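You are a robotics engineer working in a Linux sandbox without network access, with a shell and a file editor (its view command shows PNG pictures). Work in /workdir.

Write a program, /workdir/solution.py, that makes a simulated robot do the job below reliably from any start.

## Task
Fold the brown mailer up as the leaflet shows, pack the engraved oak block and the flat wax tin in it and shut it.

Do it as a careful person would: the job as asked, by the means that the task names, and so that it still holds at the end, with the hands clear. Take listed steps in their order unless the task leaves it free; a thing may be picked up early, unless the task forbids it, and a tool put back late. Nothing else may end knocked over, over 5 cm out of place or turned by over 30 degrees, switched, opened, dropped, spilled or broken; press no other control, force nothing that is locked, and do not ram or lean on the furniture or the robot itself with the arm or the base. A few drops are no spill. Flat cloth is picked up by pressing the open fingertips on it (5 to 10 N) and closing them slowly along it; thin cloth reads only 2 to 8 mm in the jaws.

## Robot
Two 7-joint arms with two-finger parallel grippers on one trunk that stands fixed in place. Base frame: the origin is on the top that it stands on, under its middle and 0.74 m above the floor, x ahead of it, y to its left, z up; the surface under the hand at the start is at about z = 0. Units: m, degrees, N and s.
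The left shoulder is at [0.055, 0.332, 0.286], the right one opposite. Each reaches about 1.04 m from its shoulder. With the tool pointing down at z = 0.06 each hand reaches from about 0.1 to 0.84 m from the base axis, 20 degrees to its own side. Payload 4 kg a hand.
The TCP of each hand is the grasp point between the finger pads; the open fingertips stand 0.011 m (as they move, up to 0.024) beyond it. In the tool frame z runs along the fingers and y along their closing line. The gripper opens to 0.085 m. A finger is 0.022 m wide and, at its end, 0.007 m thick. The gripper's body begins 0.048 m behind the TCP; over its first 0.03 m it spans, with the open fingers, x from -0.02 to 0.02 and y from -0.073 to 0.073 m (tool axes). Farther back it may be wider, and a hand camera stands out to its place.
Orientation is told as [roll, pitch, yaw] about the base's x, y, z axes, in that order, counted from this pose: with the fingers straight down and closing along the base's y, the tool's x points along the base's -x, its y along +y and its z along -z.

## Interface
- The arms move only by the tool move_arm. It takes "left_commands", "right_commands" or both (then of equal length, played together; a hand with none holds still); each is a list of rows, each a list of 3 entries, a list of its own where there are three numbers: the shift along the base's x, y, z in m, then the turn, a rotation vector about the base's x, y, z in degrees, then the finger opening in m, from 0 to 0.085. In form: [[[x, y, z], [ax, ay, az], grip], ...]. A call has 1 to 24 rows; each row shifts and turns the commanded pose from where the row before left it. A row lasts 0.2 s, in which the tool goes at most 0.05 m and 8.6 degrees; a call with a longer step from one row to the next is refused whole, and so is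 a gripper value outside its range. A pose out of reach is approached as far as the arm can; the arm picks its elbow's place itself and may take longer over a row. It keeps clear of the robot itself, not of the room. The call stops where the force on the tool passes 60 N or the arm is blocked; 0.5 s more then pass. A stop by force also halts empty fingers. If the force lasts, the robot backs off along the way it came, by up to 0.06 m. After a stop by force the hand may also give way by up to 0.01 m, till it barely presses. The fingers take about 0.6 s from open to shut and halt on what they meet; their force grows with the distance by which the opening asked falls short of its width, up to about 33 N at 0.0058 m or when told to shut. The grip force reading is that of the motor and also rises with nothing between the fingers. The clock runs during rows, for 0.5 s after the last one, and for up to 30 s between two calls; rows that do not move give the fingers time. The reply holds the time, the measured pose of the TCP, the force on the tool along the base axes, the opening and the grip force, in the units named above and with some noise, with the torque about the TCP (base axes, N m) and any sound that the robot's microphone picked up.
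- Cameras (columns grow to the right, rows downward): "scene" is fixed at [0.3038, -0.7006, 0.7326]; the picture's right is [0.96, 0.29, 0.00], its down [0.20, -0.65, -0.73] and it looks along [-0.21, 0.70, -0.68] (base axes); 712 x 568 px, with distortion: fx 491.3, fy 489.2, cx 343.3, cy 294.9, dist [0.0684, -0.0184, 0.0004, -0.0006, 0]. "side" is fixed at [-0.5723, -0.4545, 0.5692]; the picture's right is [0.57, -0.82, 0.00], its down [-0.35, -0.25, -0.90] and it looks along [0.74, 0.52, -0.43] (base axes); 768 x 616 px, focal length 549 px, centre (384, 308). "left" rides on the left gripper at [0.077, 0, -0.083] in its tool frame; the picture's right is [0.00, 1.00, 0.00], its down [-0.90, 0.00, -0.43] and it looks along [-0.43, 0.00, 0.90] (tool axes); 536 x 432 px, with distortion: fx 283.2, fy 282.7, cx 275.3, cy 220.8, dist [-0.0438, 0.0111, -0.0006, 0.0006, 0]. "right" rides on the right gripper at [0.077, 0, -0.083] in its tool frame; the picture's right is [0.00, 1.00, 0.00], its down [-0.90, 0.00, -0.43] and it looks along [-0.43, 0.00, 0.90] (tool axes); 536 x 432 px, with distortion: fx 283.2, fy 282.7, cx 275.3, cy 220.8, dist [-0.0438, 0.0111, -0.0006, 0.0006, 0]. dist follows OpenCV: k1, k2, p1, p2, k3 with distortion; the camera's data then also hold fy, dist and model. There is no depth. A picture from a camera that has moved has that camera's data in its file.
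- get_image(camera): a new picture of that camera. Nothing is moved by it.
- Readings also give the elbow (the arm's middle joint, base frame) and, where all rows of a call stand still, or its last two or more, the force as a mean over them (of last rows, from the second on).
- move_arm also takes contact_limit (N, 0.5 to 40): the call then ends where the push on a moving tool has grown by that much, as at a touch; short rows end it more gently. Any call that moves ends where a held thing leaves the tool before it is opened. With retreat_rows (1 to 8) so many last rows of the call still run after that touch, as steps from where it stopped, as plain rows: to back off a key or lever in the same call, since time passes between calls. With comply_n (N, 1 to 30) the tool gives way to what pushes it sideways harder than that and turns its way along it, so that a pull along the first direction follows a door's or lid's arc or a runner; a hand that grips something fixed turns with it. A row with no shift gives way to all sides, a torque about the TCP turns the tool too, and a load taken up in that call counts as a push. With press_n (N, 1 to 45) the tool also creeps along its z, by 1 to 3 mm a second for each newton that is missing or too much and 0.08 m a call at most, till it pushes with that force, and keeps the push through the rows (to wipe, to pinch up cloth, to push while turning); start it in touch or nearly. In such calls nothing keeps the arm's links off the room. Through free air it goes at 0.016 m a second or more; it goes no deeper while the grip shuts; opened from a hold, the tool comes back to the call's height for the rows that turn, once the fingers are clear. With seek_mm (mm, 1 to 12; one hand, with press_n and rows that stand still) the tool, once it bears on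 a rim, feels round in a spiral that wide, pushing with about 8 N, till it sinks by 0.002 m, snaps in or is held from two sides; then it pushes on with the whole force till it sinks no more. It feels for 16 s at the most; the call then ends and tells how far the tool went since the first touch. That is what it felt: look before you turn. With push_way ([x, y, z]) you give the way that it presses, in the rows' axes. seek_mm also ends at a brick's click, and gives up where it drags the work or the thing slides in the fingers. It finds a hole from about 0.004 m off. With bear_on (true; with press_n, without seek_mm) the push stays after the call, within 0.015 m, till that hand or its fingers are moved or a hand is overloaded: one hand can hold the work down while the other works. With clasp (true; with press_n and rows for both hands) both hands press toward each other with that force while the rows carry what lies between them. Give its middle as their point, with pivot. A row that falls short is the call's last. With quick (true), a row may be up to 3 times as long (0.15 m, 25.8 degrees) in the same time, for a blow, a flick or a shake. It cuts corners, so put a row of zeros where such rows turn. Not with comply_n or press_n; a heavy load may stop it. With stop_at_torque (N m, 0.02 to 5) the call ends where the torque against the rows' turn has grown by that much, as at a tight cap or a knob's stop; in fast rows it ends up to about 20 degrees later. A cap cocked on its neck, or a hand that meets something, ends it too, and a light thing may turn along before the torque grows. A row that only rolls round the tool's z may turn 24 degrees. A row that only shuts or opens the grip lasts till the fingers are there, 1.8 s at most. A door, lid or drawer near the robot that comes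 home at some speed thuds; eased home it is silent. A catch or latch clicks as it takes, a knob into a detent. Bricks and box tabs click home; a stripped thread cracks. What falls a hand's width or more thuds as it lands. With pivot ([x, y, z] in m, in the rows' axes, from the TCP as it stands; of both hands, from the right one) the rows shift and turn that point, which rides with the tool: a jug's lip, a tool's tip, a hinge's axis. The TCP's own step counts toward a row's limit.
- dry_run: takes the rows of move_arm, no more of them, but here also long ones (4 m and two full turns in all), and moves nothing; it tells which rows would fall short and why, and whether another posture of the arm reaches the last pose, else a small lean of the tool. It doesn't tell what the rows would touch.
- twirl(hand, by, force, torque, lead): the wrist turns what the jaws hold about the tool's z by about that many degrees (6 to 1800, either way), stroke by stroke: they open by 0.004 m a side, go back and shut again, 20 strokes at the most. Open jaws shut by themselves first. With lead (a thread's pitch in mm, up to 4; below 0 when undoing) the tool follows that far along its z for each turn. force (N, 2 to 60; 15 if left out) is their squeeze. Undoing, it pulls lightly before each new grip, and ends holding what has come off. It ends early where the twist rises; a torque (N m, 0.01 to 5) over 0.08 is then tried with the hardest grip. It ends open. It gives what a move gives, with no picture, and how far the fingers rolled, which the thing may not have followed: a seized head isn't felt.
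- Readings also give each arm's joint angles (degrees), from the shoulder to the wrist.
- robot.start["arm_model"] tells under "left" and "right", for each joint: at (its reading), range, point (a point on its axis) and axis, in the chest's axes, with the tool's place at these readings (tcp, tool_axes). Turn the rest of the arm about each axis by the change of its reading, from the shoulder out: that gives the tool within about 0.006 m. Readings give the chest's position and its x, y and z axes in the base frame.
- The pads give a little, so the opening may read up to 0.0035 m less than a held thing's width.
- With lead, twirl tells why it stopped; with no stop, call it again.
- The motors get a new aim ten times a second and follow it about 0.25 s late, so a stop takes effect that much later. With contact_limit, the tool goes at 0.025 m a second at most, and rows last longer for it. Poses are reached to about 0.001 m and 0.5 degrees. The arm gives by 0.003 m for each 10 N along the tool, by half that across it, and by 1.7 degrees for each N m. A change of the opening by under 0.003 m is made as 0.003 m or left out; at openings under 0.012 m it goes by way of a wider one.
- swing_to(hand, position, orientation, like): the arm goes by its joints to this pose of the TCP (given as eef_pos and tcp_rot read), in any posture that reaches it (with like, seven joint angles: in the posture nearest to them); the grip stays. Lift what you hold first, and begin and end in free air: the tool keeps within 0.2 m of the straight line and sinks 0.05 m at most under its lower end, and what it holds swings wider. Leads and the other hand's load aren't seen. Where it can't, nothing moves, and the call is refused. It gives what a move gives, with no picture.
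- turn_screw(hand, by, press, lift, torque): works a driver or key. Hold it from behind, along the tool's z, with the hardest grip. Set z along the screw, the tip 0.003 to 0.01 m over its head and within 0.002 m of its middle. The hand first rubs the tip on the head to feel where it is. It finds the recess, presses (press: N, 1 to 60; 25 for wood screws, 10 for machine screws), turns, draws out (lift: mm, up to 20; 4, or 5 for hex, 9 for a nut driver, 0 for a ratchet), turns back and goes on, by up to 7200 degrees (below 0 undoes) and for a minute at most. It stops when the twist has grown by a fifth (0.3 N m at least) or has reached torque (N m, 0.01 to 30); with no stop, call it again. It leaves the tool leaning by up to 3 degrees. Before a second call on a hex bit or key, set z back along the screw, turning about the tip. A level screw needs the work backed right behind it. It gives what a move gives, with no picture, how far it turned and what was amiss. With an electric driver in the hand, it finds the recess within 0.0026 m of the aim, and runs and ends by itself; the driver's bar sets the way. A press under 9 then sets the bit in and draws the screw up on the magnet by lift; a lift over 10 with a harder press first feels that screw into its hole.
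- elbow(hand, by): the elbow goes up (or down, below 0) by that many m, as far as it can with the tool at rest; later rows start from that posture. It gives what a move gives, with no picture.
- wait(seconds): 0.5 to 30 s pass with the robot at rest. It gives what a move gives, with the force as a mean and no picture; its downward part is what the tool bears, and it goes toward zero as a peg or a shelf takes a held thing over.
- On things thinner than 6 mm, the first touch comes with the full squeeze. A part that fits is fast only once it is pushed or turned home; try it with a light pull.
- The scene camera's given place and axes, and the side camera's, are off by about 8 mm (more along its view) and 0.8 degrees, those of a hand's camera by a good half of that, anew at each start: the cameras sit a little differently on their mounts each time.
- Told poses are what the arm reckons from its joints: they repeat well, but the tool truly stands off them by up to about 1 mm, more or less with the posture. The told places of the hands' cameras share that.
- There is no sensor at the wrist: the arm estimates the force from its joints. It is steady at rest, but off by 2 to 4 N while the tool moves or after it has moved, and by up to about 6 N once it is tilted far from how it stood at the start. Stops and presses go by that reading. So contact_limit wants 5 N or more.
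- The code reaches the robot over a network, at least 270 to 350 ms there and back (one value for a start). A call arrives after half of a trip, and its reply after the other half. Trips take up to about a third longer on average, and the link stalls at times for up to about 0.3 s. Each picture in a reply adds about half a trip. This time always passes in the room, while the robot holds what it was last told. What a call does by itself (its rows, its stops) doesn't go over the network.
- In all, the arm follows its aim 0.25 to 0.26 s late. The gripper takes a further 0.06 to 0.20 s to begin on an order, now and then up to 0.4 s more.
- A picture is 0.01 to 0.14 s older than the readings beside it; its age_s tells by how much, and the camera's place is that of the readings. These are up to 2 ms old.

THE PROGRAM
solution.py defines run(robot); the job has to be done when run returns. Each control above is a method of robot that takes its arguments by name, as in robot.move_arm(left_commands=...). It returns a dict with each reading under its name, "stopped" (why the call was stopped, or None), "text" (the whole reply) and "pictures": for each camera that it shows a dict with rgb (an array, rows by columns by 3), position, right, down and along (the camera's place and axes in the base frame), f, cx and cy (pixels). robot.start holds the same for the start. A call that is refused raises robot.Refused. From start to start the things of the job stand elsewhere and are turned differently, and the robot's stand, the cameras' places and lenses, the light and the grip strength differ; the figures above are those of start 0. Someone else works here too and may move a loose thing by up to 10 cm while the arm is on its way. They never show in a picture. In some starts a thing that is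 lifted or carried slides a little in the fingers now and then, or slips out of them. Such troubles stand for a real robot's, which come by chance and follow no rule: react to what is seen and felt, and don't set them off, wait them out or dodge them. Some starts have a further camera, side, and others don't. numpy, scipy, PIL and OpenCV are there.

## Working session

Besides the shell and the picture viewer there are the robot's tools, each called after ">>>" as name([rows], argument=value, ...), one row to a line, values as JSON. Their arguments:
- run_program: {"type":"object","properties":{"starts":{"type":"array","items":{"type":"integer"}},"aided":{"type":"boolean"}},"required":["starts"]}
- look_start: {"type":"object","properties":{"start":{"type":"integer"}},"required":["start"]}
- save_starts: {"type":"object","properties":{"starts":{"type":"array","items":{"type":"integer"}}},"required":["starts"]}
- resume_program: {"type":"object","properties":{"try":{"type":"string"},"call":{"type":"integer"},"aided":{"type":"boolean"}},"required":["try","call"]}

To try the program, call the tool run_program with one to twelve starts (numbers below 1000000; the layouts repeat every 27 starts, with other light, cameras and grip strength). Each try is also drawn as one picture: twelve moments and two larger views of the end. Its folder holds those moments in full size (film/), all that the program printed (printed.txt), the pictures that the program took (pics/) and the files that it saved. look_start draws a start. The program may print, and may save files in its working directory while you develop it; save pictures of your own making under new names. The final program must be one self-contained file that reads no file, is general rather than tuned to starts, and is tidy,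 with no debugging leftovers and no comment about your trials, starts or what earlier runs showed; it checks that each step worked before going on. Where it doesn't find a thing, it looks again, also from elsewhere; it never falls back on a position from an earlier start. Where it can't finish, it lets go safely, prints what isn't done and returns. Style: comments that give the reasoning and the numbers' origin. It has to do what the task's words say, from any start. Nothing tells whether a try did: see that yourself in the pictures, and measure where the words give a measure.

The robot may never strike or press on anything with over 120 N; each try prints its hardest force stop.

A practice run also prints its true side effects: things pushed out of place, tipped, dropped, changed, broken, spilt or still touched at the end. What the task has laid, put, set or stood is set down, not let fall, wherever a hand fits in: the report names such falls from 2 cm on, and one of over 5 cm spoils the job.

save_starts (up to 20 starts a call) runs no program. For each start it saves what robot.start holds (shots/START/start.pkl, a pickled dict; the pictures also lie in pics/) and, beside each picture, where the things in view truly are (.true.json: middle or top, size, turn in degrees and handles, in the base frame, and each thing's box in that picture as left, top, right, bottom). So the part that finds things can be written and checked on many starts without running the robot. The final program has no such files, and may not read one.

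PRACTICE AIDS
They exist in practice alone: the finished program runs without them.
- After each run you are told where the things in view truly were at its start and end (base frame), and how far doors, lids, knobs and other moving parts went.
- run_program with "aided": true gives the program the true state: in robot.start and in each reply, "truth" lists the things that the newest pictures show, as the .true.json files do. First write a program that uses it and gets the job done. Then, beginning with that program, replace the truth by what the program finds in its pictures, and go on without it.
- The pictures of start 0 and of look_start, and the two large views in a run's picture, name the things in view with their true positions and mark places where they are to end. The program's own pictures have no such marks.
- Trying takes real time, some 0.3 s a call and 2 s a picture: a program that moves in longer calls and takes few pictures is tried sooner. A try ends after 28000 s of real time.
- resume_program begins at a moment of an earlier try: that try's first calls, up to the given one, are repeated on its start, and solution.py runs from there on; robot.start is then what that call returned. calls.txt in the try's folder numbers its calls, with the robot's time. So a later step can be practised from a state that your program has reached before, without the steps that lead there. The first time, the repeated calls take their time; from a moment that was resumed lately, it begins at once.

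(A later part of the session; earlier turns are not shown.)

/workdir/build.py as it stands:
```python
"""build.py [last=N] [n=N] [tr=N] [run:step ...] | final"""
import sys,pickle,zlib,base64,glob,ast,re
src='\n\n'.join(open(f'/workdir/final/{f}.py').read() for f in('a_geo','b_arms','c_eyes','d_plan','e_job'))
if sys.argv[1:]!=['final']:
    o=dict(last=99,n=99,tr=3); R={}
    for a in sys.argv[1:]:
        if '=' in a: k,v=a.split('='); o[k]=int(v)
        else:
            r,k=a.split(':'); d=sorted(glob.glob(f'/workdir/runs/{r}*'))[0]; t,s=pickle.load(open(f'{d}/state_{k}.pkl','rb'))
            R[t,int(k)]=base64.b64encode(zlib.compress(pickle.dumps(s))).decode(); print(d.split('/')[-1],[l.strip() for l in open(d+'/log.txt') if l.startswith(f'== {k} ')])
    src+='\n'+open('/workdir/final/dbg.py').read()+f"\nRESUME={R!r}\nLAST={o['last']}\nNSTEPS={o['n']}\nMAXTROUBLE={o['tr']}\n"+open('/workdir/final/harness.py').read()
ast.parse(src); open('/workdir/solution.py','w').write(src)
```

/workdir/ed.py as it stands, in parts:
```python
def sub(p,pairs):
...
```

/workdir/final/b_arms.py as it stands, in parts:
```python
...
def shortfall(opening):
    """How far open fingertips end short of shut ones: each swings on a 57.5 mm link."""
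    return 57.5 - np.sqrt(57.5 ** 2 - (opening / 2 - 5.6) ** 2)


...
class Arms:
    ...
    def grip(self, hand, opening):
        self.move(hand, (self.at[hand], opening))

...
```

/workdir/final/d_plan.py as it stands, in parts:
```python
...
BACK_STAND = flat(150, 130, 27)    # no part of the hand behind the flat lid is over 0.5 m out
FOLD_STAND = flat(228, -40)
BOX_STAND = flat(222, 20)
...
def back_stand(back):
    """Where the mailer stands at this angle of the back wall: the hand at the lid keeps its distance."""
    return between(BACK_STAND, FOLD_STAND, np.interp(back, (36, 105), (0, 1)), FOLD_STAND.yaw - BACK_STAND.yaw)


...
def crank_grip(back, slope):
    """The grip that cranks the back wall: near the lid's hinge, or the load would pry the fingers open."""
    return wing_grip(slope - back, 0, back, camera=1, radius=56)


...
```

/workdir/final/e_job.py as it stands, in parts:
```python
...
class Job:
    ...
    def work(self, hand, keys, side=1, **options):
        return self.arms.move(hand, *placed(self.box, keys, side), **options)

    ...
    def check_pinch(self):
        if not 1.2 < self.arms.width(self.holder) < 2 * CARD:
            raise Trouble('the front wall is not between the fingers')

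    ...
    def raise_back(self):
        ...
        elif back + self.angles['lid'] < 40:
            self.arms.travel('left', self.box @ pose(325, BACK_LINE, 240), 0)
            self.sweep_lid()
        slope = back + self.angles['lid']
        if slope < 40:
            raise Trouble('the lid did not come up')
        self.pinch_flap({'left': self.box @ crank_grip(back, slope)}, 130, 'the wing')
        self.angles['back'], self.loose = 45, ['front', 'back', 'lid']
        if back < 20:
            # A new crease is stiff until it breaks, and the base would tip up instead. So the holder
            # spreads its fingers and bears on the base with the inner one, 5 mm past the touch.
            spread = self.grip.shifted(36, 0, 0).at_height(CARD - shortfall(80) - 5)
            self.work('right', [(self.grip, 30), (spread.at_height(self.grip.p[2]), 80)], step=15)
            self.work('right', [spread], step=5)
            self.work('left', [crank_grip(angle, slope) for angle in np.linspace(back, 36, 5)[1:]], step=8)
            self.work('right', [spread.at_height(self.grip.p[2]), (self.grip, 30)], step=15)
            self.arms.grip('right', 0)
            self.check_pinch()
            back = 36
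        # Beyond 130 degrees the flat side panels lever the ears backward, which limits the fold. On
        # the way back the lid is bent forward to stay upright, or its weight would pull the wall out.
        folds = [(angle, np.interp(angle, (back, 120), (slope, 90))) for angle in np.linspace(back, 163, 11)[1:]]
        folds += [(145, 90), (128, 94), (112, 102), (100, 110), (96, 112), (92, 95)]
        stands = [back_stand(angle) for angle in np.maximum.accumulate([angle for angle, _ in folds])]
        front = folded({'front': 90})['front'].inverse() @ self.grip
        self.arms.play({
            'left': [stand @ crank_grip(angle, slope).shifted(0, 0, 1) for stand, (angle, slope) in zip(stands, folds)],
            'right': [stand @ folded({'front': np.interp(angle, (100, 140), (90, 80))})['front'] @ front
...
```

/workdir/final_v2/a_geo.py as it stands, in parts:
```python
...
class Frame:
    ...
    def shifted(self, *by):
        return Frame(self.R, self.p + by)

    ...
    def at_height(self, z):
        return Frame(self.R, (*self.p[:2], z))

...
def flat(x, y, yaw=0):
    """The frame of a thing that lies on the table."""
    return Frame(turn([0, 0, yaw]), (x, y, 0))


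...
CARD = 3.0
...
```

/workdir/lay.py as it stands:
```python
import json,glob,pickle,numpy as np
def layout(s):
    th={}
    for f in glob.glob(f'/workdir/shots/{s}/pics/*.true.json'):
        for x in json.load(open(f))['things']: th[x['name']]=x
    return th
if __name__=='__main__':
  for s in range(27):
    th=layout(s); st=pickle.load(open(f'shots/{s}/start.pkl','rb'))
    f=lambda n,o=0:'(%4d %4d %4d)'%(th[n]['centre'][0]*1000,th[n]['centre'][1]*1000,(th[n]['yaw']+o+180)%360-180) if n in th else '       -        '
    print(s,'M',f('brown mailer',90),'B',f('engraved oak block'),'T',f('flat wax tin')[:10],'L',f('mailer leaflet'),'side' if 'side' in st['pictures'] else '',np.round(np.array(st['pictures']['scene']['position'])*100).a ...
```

```bash
cd /workdir && cat ed.py && python3 - <<'E'
from ed import sub
sub('e_job',[(("        if back < 20:\n","        # Beyond 130 degrees"),
'''        if back < 20:
            # At small angles the pull would tip the base up rather than fold the crease. So for the
            # first 60 degrees the holder spreads its fingers and bears on the base with the inner one.
            spread = self.grip.shifted(33, 0, 0).at_height(CARD - shortfall(80) - 6)
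            self.work('right', [(self.grip, 30), (spread.at_height(self.grip.p[2]), 80)], step=15)
            self.work('right', [spread], step=5)
            self.work('left', [crank_grip(angle, slope) for angle in (*np.linspace(back, 60, 7)[1:], 48, 38, 30)], step=10)
            self.work('right', [spread.at_height(self.grip.p[2]), (self.grip, 30)], step=15)
            self.arms.grip('right', 0)
            self.check_pinch()
            back = 30
''' + "        # Beyond 130 degrees")])
E
sed -n '/def raise_back/,/def side_look/p' final/e_job.py
```

```text
def sub(p,pairs):
    p='/workdir/final/'+p+'.py'; s=open(p).read()
    for a,b in pairs:
        if isinstance(a,tuple):
            i=s.index(a[0]); j=s.index(a[1],i); s=s[:i]+b+s[j:]
        else:
            assert s.count(a)==1,(s.count(a),a); s=s.replace(a,b)
    open(p,'w').write(s)
    def raise_back(self):
        """A push on the lid only bends the lid's own hinge. But a pinched wing fixes the lid, and
        the back wall then has to follow like a crank."""
        self.clear_bench()
        back = self.angles.get('back', 0)
        self.hold_at('right', pinch_at(BACK_LINE, 90), back_stand(back))
        if back + self.angles.get('lid', 0) < 12:
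            self.lift_lid()
            self.sweep_lid()
        elif back + self.angles['lid'] < 40:
            self.arms.travel('left', self.box @ pose(325, BACK_LINE, 240), 0)
            self.sweep_lid()
        slope = back + self.angles['lid']
        if slope < 40:
            raise Trouble('the lid did not come up')
        self.pinch_flap({'left': self.box @ crank_grip(back, slope)}, 130, 'the wing')
        self.angles['back'], self.loose = 45, ['front', 'back', 'lid']
        if back < 20:
            # At small angles the pull would tip the base up rather than fold the crease. So for the
            # first 60 degrees the holder spreads its fingers and bears on the base with the inner one.
            spread = self.grip.shifted(33, 0, 0).at_height(CARD - shortfall(80) - 6)
            self.work('right', [(self.grip, 30), (spread.at_height(self.grip.p[2]), 80)], step=15)
            self.work('right', [spread], step=5)
            self.work('left', [crank_grip(angle, slope) for angle in (*np.linspace(back, 60, 7)[1:], 48, 38, 30)], step=10)
            self.work('right', [spread.at_height(self.grip.p[2]), (self.grip, 30)], step=15)
            self.arms.grip('right', 0)
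            self.check_pinch()
            back = 30
        # Beyond 130 degrees        # Beyond 130 degrees the flat side panels lever the ears backward, which limits the fold. On
        # the way back the lid is bent forward to stay upright, or its weight would pull the wall out.
        folds = [(angle, np.interp(angle, (back, 120), (slope, 90))) for angle in np.linspace(back, 163, 11)[1:]]
        folds += [(145, 90), (128, 94), (112, 102), (100, 110), (96, 112), (92, 95)]
        stands = [back_stand(angle) for angle in np.maximum.accumulate([angle for angle, _ in folds])]
        front = folded({'front': 90})['front'].inverse() @ self.grip
        self.arms.play({
            'left': [stand @ crank_grip(angle, slope).shifted(0, 0, 1) for stand, (angle, slope) in zip(stands, folds)],
            'right': [stand @ folded({'front': np.interp(angle, (100, 140), (90, 80))})['front'] @ front
                      for stand, (angle, _) in zip(stands, folds)]}, step=12)
        self.box = stands[-1]
        self.arms.grip('left', 40)
        self.arms.move('left', self.arms.at['left'].backed(125))
        self.rest('left')
        self.angles.update({'back': 86, 'lid': 0, 'left back ear': -20, 'right back ear': -20})
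        self.measure(self.look('left'), [{'back': back, 'lid': slope - back}
                                         for back in range(0, 100, 6) for slope in range(24, 110, 6)])
        if self.angles['back'] < 72:
            raise Trouble('the back wall did not stay up')

    def side_look(self, hand):
```

```bash
cd /workdir && python3 - <<'E'
from ed import sub
sub('e_job',[("        # Beyond 130 degrees        # Beyond 130 degrees","        # Beyond 130 degrees"),("self.grip.shifted(33, 0, 0)","self.grip.shifted(36, 0, 0)")])
sub('d_plan',[("FOLD_STAND = flat(228, -40)","FOLD_STAND = flat(228, -60)"),("np.interp(back, (36, 105), (0, 1))","np.interp(back, (30, 100), (0, 1))")])
E
cat sim.py; time python3 sim.py 13 0 2>&1 | tail -40
```

```text
"""offline: kinematic fake with perfect perception"""
import sys,time,pickle; sys.path.insert(0,'/workdir')
from lay import layout
for f in('a_geo','b_arms','c_eyes','d_plan','e_job','dbg'): exec(open(f'/workdir/final/{f}.py').read())
class Fake:
    class Refused(Exception): pass
    def __init__(s,n):
        s.start=dict(pickle.load(open(f'/workdir/shots/{n}/start.pkl','rb'))); s.start['text']=''; s.r=dict(s.start); s.job=None; s.bad={}; s.t=0; s.leaf=None; s.step=''
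    def pose(s,h): return Frame(Rotation.from_euler('xyz',s.r[h+'_tcp_rot'],degrees=True).as_matrix()@DOWN,vec(*s.r[h+'_eef_pos'])*1000)
    def put(s,h,T):
        s.r[h+'_tcp_rot']=Rotation.from_matrix(T.R@DOWN).as_euler('xyz',degrees=True); s.r[h+'_eef_pos']=T.p/1000
        tip=T.backed(-TIP); s.r[h+'_elbow']=arm_balls(h,tip)[-1,:3]/1000
        g=s.g.get(h,85); B=arm_balls(h,tip,g); o=OTHER[h]; span=np.linalg.norm(from_shoulder(h,tip))
        m={'near':span-250,'far':715-span,'trunk':gap(B,TRUNK),'other':gap(B,arm_balls(o,s.pose(o).backed(-TIP),s.g.get(o,85)))-5,'wall':505-(B[:,0]+B[:,3]).max()}
        for i,x in enumerate(vec(175,126,175,175,175,117,175)-abs(posture(h,tip))): m['j%d'%(i+1)]=x
        if s.leaf:
            q=s.leaf.inverse()(B[:,:3]); k=(abs(q[:,0])<210+B[:,3]*.7)&(q[:,2]<265+B[:,3])
            if k.any(): m['leaf']=((-96+.5*q[k,2]-q[k,1])*.894-B[k,3]).min()
        for k,x in m.items():
            key=(s.step,h[0],k)
            if x<0 and x<s.bad.get(key,(0,))[0]: s.bad[key]=(round(x),np.round(tip.p))
    g={}
    def done(s,txt=''): s.r['stopped']=txt or None; s.r['text']=''; return dict(s.r)
    def move_arm(s,contact_limit=None,**kw):
        n=len(next(iter(kw.values()))); s.t+=.2*n+.9
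        for i in range(n):
            for k,rows in kw.items():
                h=k[:-9]; d,rv,g=rows[i]; assert np.linalg.norm(d)<=.05 and np.linalg.norm(rv)<=8.6,(d,rv)
                T=s.pose(h); s.g={**s.g,h:g*1000}; T=Frame(turn(rv)@T.R,T.p+vec(*d)*1000); s.put(h,T)
                s.r[h+'_grip_width']=g or (s.w/1000)
                if contact_limit in(7,) and T.backed(-TIP).p[2]<2: return s.done(f'stopped in row {i+1}')
        return s.done()
    w=3
    def swing_to(s,hand,position,orientation,like):
        s.t+=2.6; s.put(hand,Frame(Rotation.from_euler('xyz',orientation,degrees=True).as_matrix()@DOWN,vec(*position)*1000)); return s.done()
    def wait(s,seconds): s.t+=seconds+.4; s.done(); s.r['text']='heard: click'; return dict(s.r)
def sim(n,verbose=False,jit=0):
    th=layout(n); M=Truth(None).take(list(th.values())); rb=Fake(n); job=Job(rb); rng=np.random.default_rng(jit)
    at=lambda x:flat(x['centre'][0]*1000,x['centre'][1]*1000,x['yaw'])
    if jit: M=flat(*(M.p[:2]+rng.uniform(-40,40,2)),M.yaw+rng.uniform(-10,10))
    if 'mailer leaflet' in th: rb.leaf=at(th['mailer leaflet'])
    log=[]; truth={'block':at(th['engraved oak block']),'tin':at(th['flat wax tin'])}
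    def find():
        job.box=M; job.items=dict(truth)
        X,Y=np.meshgrid(*(PLAN_CORNER[i]+CELL*np.arange(PLAN_SIZE[i]) for i in(0,1)),indexing='ij')
        if abs(M.yaw)<90:
            job.table=(X>-60)&(X<480)&((Y<400)&(Y>-780) if M.p[1]<0 else (Y<720)&(Y>-440))
            if rb.leaf: q=rb.leaf.inverse()(np.stack([X,Y,X*0],-1)); job.table&=~((abs(q[...,0])<210)&(q[...,1]>-96))
            else: job.table&=~((X>330)&(Y<-30))
        else: job.table=(X>-50)&(X<300+(Y+430)*.07)&((Y<500)&(Y>-700) if M.p[1]<0 else (Y<780)&(Y>-430))
        job.table&=(np.hypot(X,Y)>60)&(np.hypot(X-60,abs(Y)-330)>60); job.rest()
    job.find_things=find; job.eyes.view=lambda h:None; job.eyes.follow_mailer=lambda v,p,a,l:(p,a)
    job.eyes.find_item=lambda name,v,m:job.items[name] or truth[name]
    def measure(v,o):
        if len(o)==23: job.angles.update(lid=54)
    job.measure=measure
    tr=job.transfer
    def transfer(name,goals,leans,into):
        rb.w=ITEM_WIDTH[name]; t=time.time(); r=tr(name,goals,leans,into); rb.w=3; log.append(f"{name}>{'box' if into and r else r and np.round(r.p[:2])}"); return r
    job.transfer=transfer
    for nm in('draw_blank','pinch'):
        def w(*a,f=getattr(job,nm),nm=nm):
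            if nm!='pinch' or job.holder!=a[0]: log.append('cage' if not a else f'p{a[0][0]}{a[1].p[1]:.0f}')
            return f(*a)
        setattr(job,nm,w)
    t=time.time()
    for what,step in job.steps():
        rb.step=what[:22]
        try: step()
        except Trouble as e: log.append(f'!!{what}: {e}'); break
    print(n,fm(M),' '.join(log),round(rb.t),f'cpu{time.time()-t:.0f}',flush=True)
    return rb.bad
if __name__=='__main__':
    from multiprocessing import Pool
    S=list(map(int,sys.argv[1:])) or range(27); allb={}
    with Pool(2) as p:
        for n,b in zip(S,p.map(sim,S)):
            for k,v in b.items(): allb.setdefault(k,[]).append((v[0],n,v[1]))
    for k,v in allb.items(): v.sort(key=lambda x:x[0]); print(k,v[0],len(v))
0 (201.3,154.9,-9.0) tin>[272. 484.] cage pr25 pl45 pr-45 pl45 block>box tin>box pr-55 726 cpu3
13 (171.0,139.4,-167.0) block>[160. 568.] pr25 pl45 pr-45 pl45 block>box tin>box pr-55 702 cpu5
('raise the back wall', 'r', 'trunk') (-1, 13, array([129.,  34.,   5.])) 2
('raise the back wall', 'l', 'j7') (-1, 13, array([268.,  68., 122.])) 2
('roll the left wall ove', 'l', 'j7') (-5, 13, array([229., 116.,  77.])) 2
('roll the right wall ov', 'r', 'j7') (-5, 13, array([ 229., -116.,   77.])) 2
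('crease the tuck', 'l', 'other') (-7, 13, array([359.,  85., 144.])) 2
real	0m6.180s
user	0m8.488s
sys	0m0.308s
```

```bash
cd /workdir && python3 build.py tr=0
```

```text
(no output)
```

>>> run_program(starts=[0,13,7], aided=true)

```text
start 0: the program ran to its end; ended at 477 s after 149 calls; force stops 0; side effects: sample mailer front is still touched; picture: runs/063_start0/film.png
truly, at the start (base frame, m): brown mailer middle [0.201, 0.155, 0.002], turned -99.0 degrees; engraved oak block middle [0.17, 0.595, 0.01], turned 96.0 degrees; brown mailer inside top [0.205, 0.154, 0.003], turned -99.0 degrees; flat wax tin middle [0.037, -0.109, 0.01], turned -10.0 degrees; brown mailer right lid wing middle [0.37, 0.01, 0.002], turned to 0.0 degrees (shut 90.0, open 0.0); brown mailer lid middle [0.388, 0.126, 0.002], turned to -0.0 degrees (shut 90.0, open 0.0); brown mailer right back ear middle [0.274, 0.014, 0.002], turned to 0.0 degrees (shut 90.0, open 0.0); brown mailer back wall middle [0.296, 0.14, 0.002], turned to -0.0 degrees (shut 90.0, open 0.0); brown mailer tuck flap middle [0.476, 0.112, 0.002], turned to -0.0 degrees (shut 90.0, open 0.0); brown mailer left lid wing middle [0.406, 0.241, 0.002], turned to 0.0 degrees (shut 90.0, open 0.0); brown mailer right outer wall middle [0.18, 0.019, 0.002], turned to 0.0 degrees (shut 90.0, open 0.0); brown mailer right wall top middle [0.175, -0.017, 0.002], turned to 0.0 degrees (shut 90.0, open 0.0); brown mailer left back ear middle [0.314, 0.266, 0.002], turned to 0.0 degrees (shut 90.0, open 0.0); brown mailer right inner wall middle [0.169, -0.053, 0.002], turned to 0.0 degrees (shut 90.0, open 0.0); mailer leaflet middle [0.431, -0.262, 0.133], turned -95.0 degrees;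 brown mailer left outer wall middle [0.223, 0.29, 0.002], turned to 0.0 degrees (shut 90.0, open 0.0)
truly, at the end (base frame, m): brown mailer middle [0.232, 0.067, 0.003], turned -90.0 degrees; engraved oak block middle [0.17, 0.595, 0.01], turned 96.0 degrees; brown mailer inside top [0.236, 0.067, 0.005], turned -90.0 degrees; flat wax tin middle [0.272, 0.483, 0.01], turned -10.0 degrees; brown mailer front wall middle [0.171, 0.067, 0.036], turned to 89.9 degrees (shut 90.0, open 0.0); brown mailer left front ear middle [0.171, 0.195, 0.033], turned to -0.2 degrees (shut 90.0, open 0.0); brown mailer left outer wall middle [0.232, 0.204, 0.002], turned to 1.1 degrees (shut 90.0, open 0.0); brown mailer left wall top middle [0.232, 0.24, 0.002], turned to 0.0 degrees (shut 90.0, open 0.0); brown mailer back wall middle [0.311, 0.067, 0.032], turned to 59.2 degrees (shut 90.0, open 0.0); brown mailer right front ear middle [0.198, -0.036, 0.037], turned to 83.7 degrees (shut 90.0, open 0.0); brown mailer right lid wing middle [0.345, -0.036, 0.125], turned to 58.2 degrees (shut 90.0, open 0.0); brown mailer left back ear middle [0.31, 0.195, 0.029], turned to -0.4 degrees (shut 90.0, open 0.0); brown mailer right back ear middle [0.287, -0.039, 0.046], turned to 75.5 degrees (shut 90.0, open 0.0); brown mailer left inner wall middle [0.232, 0.277, 0.002], turned to -0.0 degrees (shut 90.0, open 0.0); brown mailer right outer wall middle [0.232, -0.07, 0.005], turned to -1.2 degrees (shut 90.0, open 0.0); brown mailer right wall top middle [0.233, -0.107, 0.005], turned to 0.2 degrees (shut 90.0, open 0.0)
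truly, parts that move: brown mailer right lid wing turns from 90 (shut) to 0 (open) degrees: 0 at the start, 0 to 58.6 on the way, 58.2 at the end; brown mailer lid turns from 90 (shut) to 0 (open) degrees: -0 at the start, -12.8 to 106.6 on the way, -3.7 at the end; brown mailer right back ear turns from 90 (shut) to 0 (open) degrees: 0 at the start, -1.1 to 130.7 on the way, 75.5 at the end; brown mailer back wall turns from 90 (shut) to 0 (open) degrees: -0 at the start, -0.8 to 95.8 on the way, 59.2 at the end; brown mailer tuck flap turns from 90 (shut) to 0 (open) degrees: -0 at the start, -0 to 6.4 on the way, 0.8 at the end; brown mailer left lid wing turns from 90 (shut) to 0 (open) degrees: 0 at the start, -1 to 1.5 on the way, 1.3 at the end; brown mailer right outer wall turns from 90 (shut) to 0 (open) degrees: 0 at the start, -1.2 to 0.7 on the way, -1.2 at the end; brown mailer right wall top turns from 90 (shut) to 0 (open) degrees: 0 at the start, 0 to 0.2 on the way, 0.2 at the end
Trying to fold in the right ears: an ear did not stay in.

start 13: the program ran to its end; ended at 405 s after 132 calls; force stops 0; side effects: sample mailer front is still touched; picture: runs/063_start13/film.png
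truly, at the start (base frame, m): brown mailer middle [0.171, 0.139, 0.002], turned 103.0 degrees; engraved oak block middle [0.059, -0.208, 0.01], turned 34.0 degrees; brown mailer inside top [0.167, 0.139, 0.003], turned 103.0 degrees; flat wax tin middle [0.314, 0.508, 0.01], turned 35.0 degrees; brown mailer left front ear middle [0.292, 0.037, 0.002], turned to -0.0 degrees (shut 90.0, open 0.0); brown mailer left wall top middle [0.211, -0.03, 0.002], turned to 0.0 degrees (shut 90.0, open 0.0); brown mailer left outer wall middle [0.203, 0.006, 0.002], turned to 0.0 degrees (shut 90.0, open 0.0); brown mailer left inner wall middle [0.22, -0.065, 0.002], turned to 0.0 degrees (shut 90.0, open 0.0); brown mailer front wall middle [0.263, 0.162, 0.002], turned to 0.0 degrees (shut 90.0, open 0.0); brown mailer left back ear middle [0.109, -0.006, 0.002], turned to 0.0 degrees (shut 90.0, open 0.0); brown mailer right front ear middle [0.232, 0.285, 0.002], turned to -0.0 degrees (shut 90.0, open 0.0); brown mailer back wall middle [0.078, 0.117, 0.002], turned to -0.0 degrees (shut 90.0, open 0.0); brown mailer right outer wall middle [0.139, 0.273, 0.002], turned to 0.0 degrees (shut 90.0, open 0.0); brown mailer left lid wing middle [0.014, -0.018, 0.002], turned to 0.0 degrees (shut 90.0, open 0.0); brown mailer right wall top middle [0.13, 0.309, 0.002], turned to 0.0 degrees (shut 90.0, open 0.0)
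truly, at the end (base frame, m): brown mailer middle [0.232, 0.068, 0.002], turned -90.0 degrees; engraved oak block middle [0.163, 0.57, 0.01], turned 45.0 degrees; brown mailer inside top [0.236, 0.068, 0.004], turned -90.0 degrees; flat wax tin middle [0.314, 0.508, 0.01], turned 35.0 degrees; brown mailer front wall middle [0.17, 0.068, 0.035], turned to 89.7 degrees (shut 90.0, open 0.0); brown mailer left front ear middle [0.17, 0.195, 0.034], turned to -0.0 degrees (shut 90.0, open 0.0); brown mailer left outer wall middle [0.232, 0.205, 0.002], turned to 0.8 degrees (shut 90.0, open 0.0); brown mailer left wall top middle [0.232, 0.242, 0.002], turned to 0.1 degrees (shut 90.0, open 0.0); brown mailer back wall middle [0.312, 0.068, 0.031], turned to 57.6 degrees (shut 90.0, open 0.0); brown mailer right front ear middle [0.198, -0.035, 0.035], turned to 82.7 degrees (shut 90.0, open 0.0); brown mailer right lid wing middle [0.348, -0.037, 0.121], turned to 58.1 degrees (shut 90.0, open 0.0); brown mailer left back ear middle [0.311, 0.196, 0.028], turned to -0.5 degrees (shut 90.0, open 0.0); brown mailer left inner wall middle [0.232, 0.278, 0.002], turned to 0.0 degrees (shut 90.0, open 0.0); brown mailer right back ear middle [0.288, -0.039, 0.044], turned to 74.7 degrees (shut 90.0, open 0.0); brown mailer right outer wall middle [0.232, -0.069, 0.002], turned to -0.9 degrees (shut 90.0, open 0.0); brown mailer right wall top middle [0.232, -0.106, 0.002], turned to 0.2 degrees (shut 90.0, open 0.0)
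truly, parts that move: brown mailer left front ear turns from 90 (shut) to 0 (open) degrees: -0 at the start, -0 to -0 on the way, -0 at the end; brown mailer left wall top turns from 90 (shut) to 0 (open) degrees: 0 at the start, 0 to 0.1 on the way, 0.1 at the end; brown mailer left outer wall turns from 90 (shut) to 0 (open) degrees: 0 at the start, 0 to 1 on the way, 0.8 at the end; brown mailer left inner wall turns from 90 (shut) to 0 (open) degrees: 0 at the start, 0 to 0 on the way, 0 at the end; brown mailer front wall turns from 90 (shut) to 0 (open) degrees: 0 at the start, 0 to 131.3 on the way, 89.7 at the end; brown mailer left back ear turns from 90 (shut) to 0 (open) degrees: 0 at the start, -1 to 0.2 on the way, -0.5 at the end; brown mailer right front ear turns from 90 (shut) to 0 (open) degrees: -0 at the start, -0 to 143.9 on the way, 82.7 at the end; brown mailer back wall turns from 90 (shut) to 0 (open) degrees: -0 at the start, -0.7 to 95.8 on the way, 57.6 at the end
Trying to fold in the right ears: an ear did not stay in.

start 7: the program ran to its end; ended at 195 s after 55 calls; force stops 0; side effects: none; picture: runs/063_start7/film.png
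truly, at the start (base frame, m): brown mailer middle [0.126, -0.115, 0.002], turned -87.0 degrees; engraved oak block middle [0.062, 0.181, 0.01], turned 60.0 degrees; brown mailer inside top [0.13, -0.115, 0.003], turned -87.0 degrees; flat wax tin middle [0.195, -0.444, 0.01], turned -146.0 degrees; mailer leaflet middle [0.382, -0.574, 0.133], turned -96.0 degrees; brown mailer tuck flap middle [0.404, -0.101, 0.002], turned to -0.0 degrees (shut 90.0, open 0.0); brown mailer left lid wing middle [0.309, 0.012, 0.002], turned to 0.0 degrees (shut 90.0, open 0.0); brown mailer lid middle [0.315, -0.105, 0.002], turned to -0.0 degrees (shut 90.0, open 0.0); brown mailer back wall middle [0.221, -0.11, 0.002], turned to -0.0 degrees (shut 90.0, open 0.0); brown mailer left back ear middle [0.213, 0.017, 0.002], turned to 0.0 degrees (shut 90.0, open 0.0); brown mailer right lid wing middle [0.321, -0.222, 0.002], turned to 0.0 degrees (shut 90.0, open 0.0); brown mailer right back ear middle [0.227, -0.238, 0.002], turned to 0.0 degrees (shut 90.0, open 0.0); brown mailer left outer wall middle [0.119, 0.022, 0.002], turned to 0.0 degrees (shut 90.0, open 0.0); brown mailer left wall top middle [0.117, 0.058, 0.002], turned to 0.0 degrees (shut 90.0, open 0.0); brown mailer left inner wall middle [0.115, 0.095, 0.002], turned to 0.0 degrees (shut 90.0, open 0.0); brown mailer right outer wall middle [0.134, -0.252, 0.002], turned to 0.0 degrees (shut 90.0, open 0.0)
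truly, at the end (base frame, m): brown mailer middle [0.181, 0.08, 0.002], turned -67.0 degrees; engraved oak block middle [0.106, -0.577, 0.01], turned 90.0 degrees; brown mailer inside top [0.185, 0.082, 0.003], turned -67.0 degrees; flat wax tin middle [0.195, -0.444, 0.01], turned -146.0 degrees; brown mailer left lid wing middle [0.309, 0.262, 0.002], turned to 0.0 degrees (shut 90.0, open 0.0); brown mailer right inner wall middle [0.263, -0.113, 0.002], turned to 0.0 degrees (shut 90.0, open 0.0); brown mailer left back ear middle [0.217, 0.234, 0.002], turned to 0.0 degrees (shut 90.0, open 0.0); brown mailer right wall top middle [0.249, -0.08, 0.002], turned to 0.0 degrees (shut 90.0, open 0.0); brown mailer lid middle [0.355, 0.154, 0.002], turned to 0.0 degrees (shut 90.0, open 0.0); brown mailer tuck flap middle [0.437, 0.189, 0.002], turned to 0.0 degrees (shut 90.0, open 0.0); brown mailer right outer wall middle [0.234, -0.046, 0.002], turned to -0.0 degrees (shut 90.0, open 0.0); mailer leaflet middle [0.382, -0.574, 0.133], turned -96.0 degrees; brown mailer left inner wall middle [0.099, 0.274, 0.002], turned to 0.0 degrees (shut 90.0, open 0.0); brown mailer left wall top middle [0.113, 0.24, 0.002], turned to 0.0 degrees (shut 90.0, open 0.0); brown mailer left outer wall middle [0.128, 0.206, 0.002], turned to -0.0 degrees (shut 90.0, open 0.0); brown mailer right front ear middle [0.144, -0.074, 0.002], turned to 0.0 degrees (shut 90.0, open 0.0)
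truly, parts that move: brown mailer tuck flap turns from 90 (shut) to 0 (open) degrees: -0 at the start, -0 to -0 on the way, 0 at the end; brown mailer left lid wing turns from 90 (shut) to 0 (open) degrees: 0 at the start, 0 to 0 on the way, 0 at the end; brown mailer lid turns from 90 (shut) to 0 (open) degrees: -0 at the start, -0 to -0 on the way, 0 at the end; brown mailer back wall turns from 90 (shut) to 0 (open) degrees: -0 at the start, -0 to -0 on the way, -0 at the end; brown mailer left back ear turns from 90 (shut) to 0 (open) degrees: 0 at the start, 0 to 0 on the way, 0 at the end; brown mailer right lid wing turns from 90 (shut) to 0 (open) degrees: 0 at the start, 0 to 0 on the way, 0 at the end; brown mailer right back ear turns from 90 (shut) to 0 (open) degrees: 0 at the start, 0 to 0.1 on the way, 0.1 at the end; brown mailer left outer wall turns from 90 (shut) to 0 (open) degrees: 0 at the start, 0 to 0 on the way, -0 at the end
Trying to raise the front wall: the hands cannot get at the front wall.
```

```bash
cd /workdir && for s in 0 13 7; do echo "--- $s"; cut -c1-200 runs/063_start$s/log.txt; done
```

```text
--- 0
== 0 find the mailer, the block and the tin call 0 t 0.0
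  item block c17 (171.7,595.2,96.0) | true [170. 595.  10.] 96.0
  item tin c17 (39.3,-108.6,-2.0) | true [  37. -109.   10.] -10.0
 found c17 t58 (203.3,154.1,-8.9)  | err(2.0,-0.4,0.1) true 
== 1 raise the front wall call 17 t 58.0
 >park c17 tin
  item tin c22 (38.7,-108.6,0.3) | true [  37. -109.   10.] -10.0
   call 29 move_arm: stopped in row 8 (left hand): the force on the tool changed by as much as was asked; the commanded pose now li []
 >draw_blank c35
 look  0s c41 t137 (201.3,154.9,-8.8)  | err(-0.0,0.0,0.2) true 
 look  0s c53 t175 (181.8,137.4,15.6)  | err(1.4,-1.3,-0.4) true 
 look lr 0s c57 t185 (182.4,138.0,15.6)  | err(2.2,-1.0,-0.4) true 
   call 59 move_arm: stopped in row 4 (left hand): the force on the tool changed by as much as was asked; the commanded pose now li []
 look r 0s c63 t206 (180.6,137.9,15.3)  | err(0.4,-0.7,-0.7) true 
 look  0s c78 t251 (182.1,136.9,15.9) front=76 | err(0.9,-1.7,-0.1) true 
  measured front=75 | true front=0
== 2 raise the back wall call 78 t 250.7
 >pinch c78 right [-61.4  25.    5. ] 90
 look rl 0s c82 t261 (181.9,136.6,15.8) front=76 | err(0.6,-1.8,-0.2) true front=75
 >carry c85 (150.0,130.0,27.0)
 >lift_lid c86
 look l 0s c89 t288 (149.9,130.3,27.0) front=90 | err(0.2,-2.0,-0.0) true front=90
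   call 91 move_arm: stopped in row 4 (left hand): the force on the tool changed by as much as was asked; the commanded pose now li []
  measured lid=48 | true lid=47
   call 109 move_arm: stopped in row 3 (right hand): the held thing left the tool; the commanded pose is now the measured one []
 look l 1s c119 t380 (228.0,-61.4,0.0) front=90 back=86 lid=0 | err(0.6,-2.0,0.0) true back=64 front=90
  measured back=72 lid=-12 | true back=64 lid=4
== 3 fold in the right ears call 119 t 379.7
 >pinch c119 left [-61.4  45.    5. ] 90
 look lr 2s c128 t403 (228.6,-59.9,-0.0) front=77 back=69 lid=-14 | err(1.3,-0.6,-0.0) true back=64 front=75
 >carry c131 (205.0,54.0,0.0)
 look r 2s c135 t424 (205.0,54.2,-0.0) front=89 back=67 lid=-15 | err(-0.2,0.2,-0.0) true back=58 front=90
 look r 2s c149 t476 (232.0,65.9,-0.0) front=89 back=66 lid=-15 | err(-0.2,-0.9,-0.0) true back=59 rbe=76 front=90 rfe=84 rw=58
  measured rfe=30 | true rfe=84
  measured rbe=85 | true rbe=76
!! trouble at call 149 
end call 149 t 475.7
--- 13
== 0 find the mailer, the block and the tin call 0 t 0.0
  item block c17 (58.1,-210.4,33.8) | true [  59. -208.   10.] 34.0
  item tin c17 (312.0,506.6,0.4) | true [314. 508.  10.] 35.0
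 found c17 t59 (169.3,137.2,-166.5)  | err(2.1,1.8,0.5) true 
== 1 raise the front wall call 17 t 59.4
 >park c17 block
  item block c22 (57.1,-211.4,34.2) | true [  59. -208.   10.] 34.0
   call 29 move_arm: stopped in row 8 (left hand): the force on the tool changed by as much as was asked; the commanded pose now li []
 look rl 0s c39 t125 (169.3,136.6,-166.3)  | err(2.3,2.4,0.7) true 
   call 41 move_arm: stopped in row 4 (right hand): the force on the tool changed by as much as was asked; the commanded pose now l []
 look l 0s c45 t138 (168.2,137.2,-166.5)  | err(3.3,1.7,0.5) true 
 look  0s c60 t175 (165.4,138.1,-167.4) front=75 | err(2.9,0.5,-0.4) true front=74
  measured front=75 | true front=74
== 2 raise the back wall call 60 t 174.9
 >pinch c60 right [-61.4  25.    5. ] 90
 look rl 0s c64 t184 (165.6,136.6,-167.3) front=74 | err(2.7,2.0,-0.3) true front=74
 >carry c67 (150.0,130.0,27.0)
 >lift_lid c69
 look l 0s c72 t217 (151.7,126.7,27.0) front=90 | err(-0.6,-2.3,0.0) true front=90
  measured lid=48 | true lid=45
   call 92 move_arm: stopped in row 3 (right hand): the held thing left the tool; the commanded pose is now the measured one []
 look l 1s c102 t308 (228.0,-63.6,0.0) front=90 back=86 lid=0 | err(0.4,-3.2,0.0) true front=89 back=64
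  measured back=78 lid=-24 | true back=64 lid=4
== 3 fold in the right ears call 102 t 308.4
 >pinch c102 left [-61.4  45.    5. ] 90
 look lr 1s c111 t332 (224.6,-62.1,0.4) front=76 back=79 lid=-23 | err(-3.6,-1.8,0.4) true front=74 back=64
 >carry c114 (205.0,54.0,0.0)
 look r 2s c118 t350 (205.0,54.8,-0.0) front=89 back=74 lid=-23 | err(-0.2,-1.2,-0.0) true front=90 back=61
 look r 1s c132 t404 (232.0,66.0,-0.0) front=89 back=73 lid=-23 | err(0.2,-2.0,-0.0) true front=90 rfe=83 back=58 rbe=75 rw=58
  measured rfe=30 | true rfe=83
  measured rbe=85 | true rbe=75
!! trouble at call 132 
end call 132 t 404.0
--- 7
== 0 find the mailer, the block and the tin call 0 t 0.0
  item block c17 (62.2,182.6,60.3) | true [ 62. 181.  10.] 60.0
  item tin c17 (196.4,-444.4,0.8) | true [ 195. -444.   10.] -146.0
 found c17 t59 (127.3,-114.7,3.0)  | err(0.9,0.3,-0.0) true 
== 1 raise the front wall call 17 t 59.2
 >park c17 block
  item block c22 (60.1,179.7,60.0) | true [ 62. 181.  10.] 60.0
   call 30 move_arm: stopped in row 8 (right hand): the force on the tool changed by as much as was asked; the commanded pose now l []
 >draw_blank c36
 look  0s c42 t150 (125.6,-113.8,2.8)  | err(-0.8,1.3,-0.2) true 
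 look  0s c55 t193 (182.2,81.6,23.0)  | err(1.7,1.0,-0.0) true 
!! trouble at call 55 
end call 55 t 193.3
```

View /workdir/runs/063_start13/film.png

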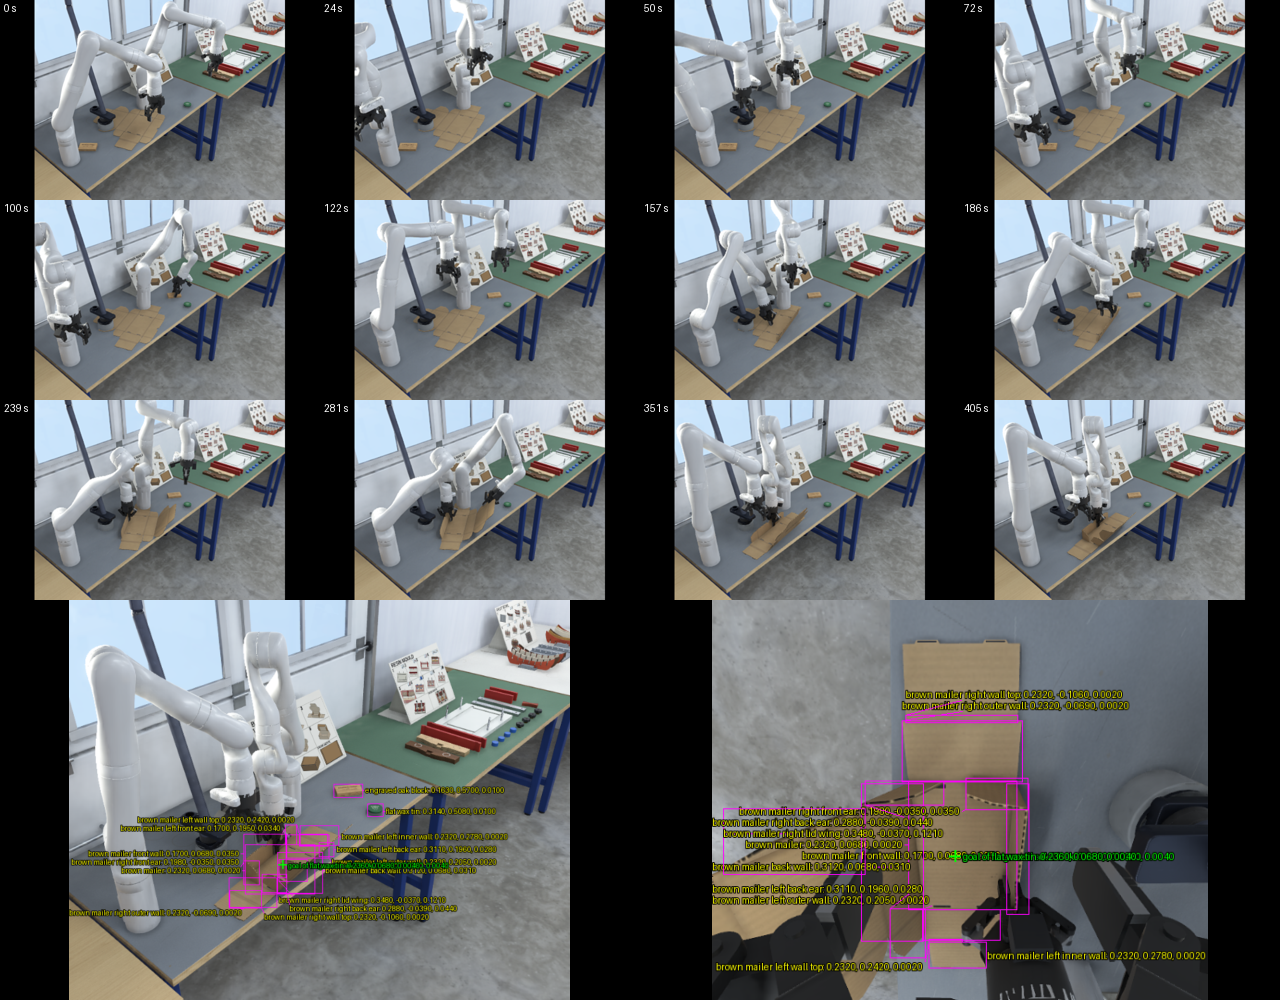

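```bash
cd /workdir && sed -n '40,56p' runs/063_start7/calls.txt | cut -c1-200; ls runs/063_start7/film runs/063_start7/pics; cat mont.py
```

```text
40 150.3 s swing_to
41 150.7 s get_image
42 151.3 s get_image
43 153.6 s move_arm
44 155.8 s move_arm
45 161.5 s move_arm
46 165.5 s move_arm
47 168.0 s move_arm
48 171.6 s swing_to
49 173.2 s move_arm
50 176.2 s swing_to
51 178.9 s swing_to
52 180.6 s move_arm
53 193.3 s swing_to
54 193.6 s get_image
55 194.2 s get_image
runs/063_start7/film:
00_0s.png
01_17s.png
02_28s.png
03_39s.png
04_59s.png
05_85s.png
06_100s.png
07_113s.png
08_133s.png
09_156s.png
10_176s.png
11_195s.png

runs/063_start7/pics:
000_left.json
000_left.png
000_right.json
000_right.png
000_scene.json
000_scene.png
000_side.json
000_side.png
006_left.json
006_left.png
007_right.json
007_right.png
012_left.json
012_left.png
013_right.json
013_right.png
017_left.json
017_left.png
019_right.json
019_right.png
024_left.json
024_left.png
025_right.json
025_right.png
032_right.json
032_right.png
058_left.json
058_left.png
059_right.json
059_right.png
075_left.json
075_left.png
076_right.json
076_right.png
import sys,cv2,numpy as np
def mont(files,out,cols=3,w=600,labels=None):
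    ims=[]
    for i,f in enumerate(files):
        im=cv2.imread(f) if isinstance(f,str) else f
        h=int(im.shape[0]*w/im.shape[1]); im=cv2.resize(im,(w,h),interpolation=cv2.INTER_AREA if w<im.shape[1] else cv2.INTER_CUBIC)
        lab=labels[i] if labels else (f[-34:] if isinstance(f,str) else str(i))
        cv2.putText(im,lab,(3,14),0,0.45,(0,255,255),1)
        ims.append(im)
    H=max(i.shape[0] for i in ims)
    ims=[np.pad(i,((0,H-i.shape[0]),(0,0),(0,0))) for i in ims]
    while len(ims)%cols: ims.append(ims[0]*0)
    cv2.imwrite(out,np.vstack([np.hstack(ims[i:i+cols]) for i in range(0,len(ims),cols)]))
if __name__=='__main__':
    mont(sys.argv[4:],sys.argv[1],int(sys.argv[2]),int(sys.argv[3]))
```

```bash
cd /workdir && R=runs/063_start7; python3 mont.py v/m.png 3 500 $R/pics/058_left.png $R/pics/059_right.png $R/film/09_156s.png $R/film/10_176s.png $R/pics/075_left.png $R/pics/076_right.png
```

```text
(no output)
```

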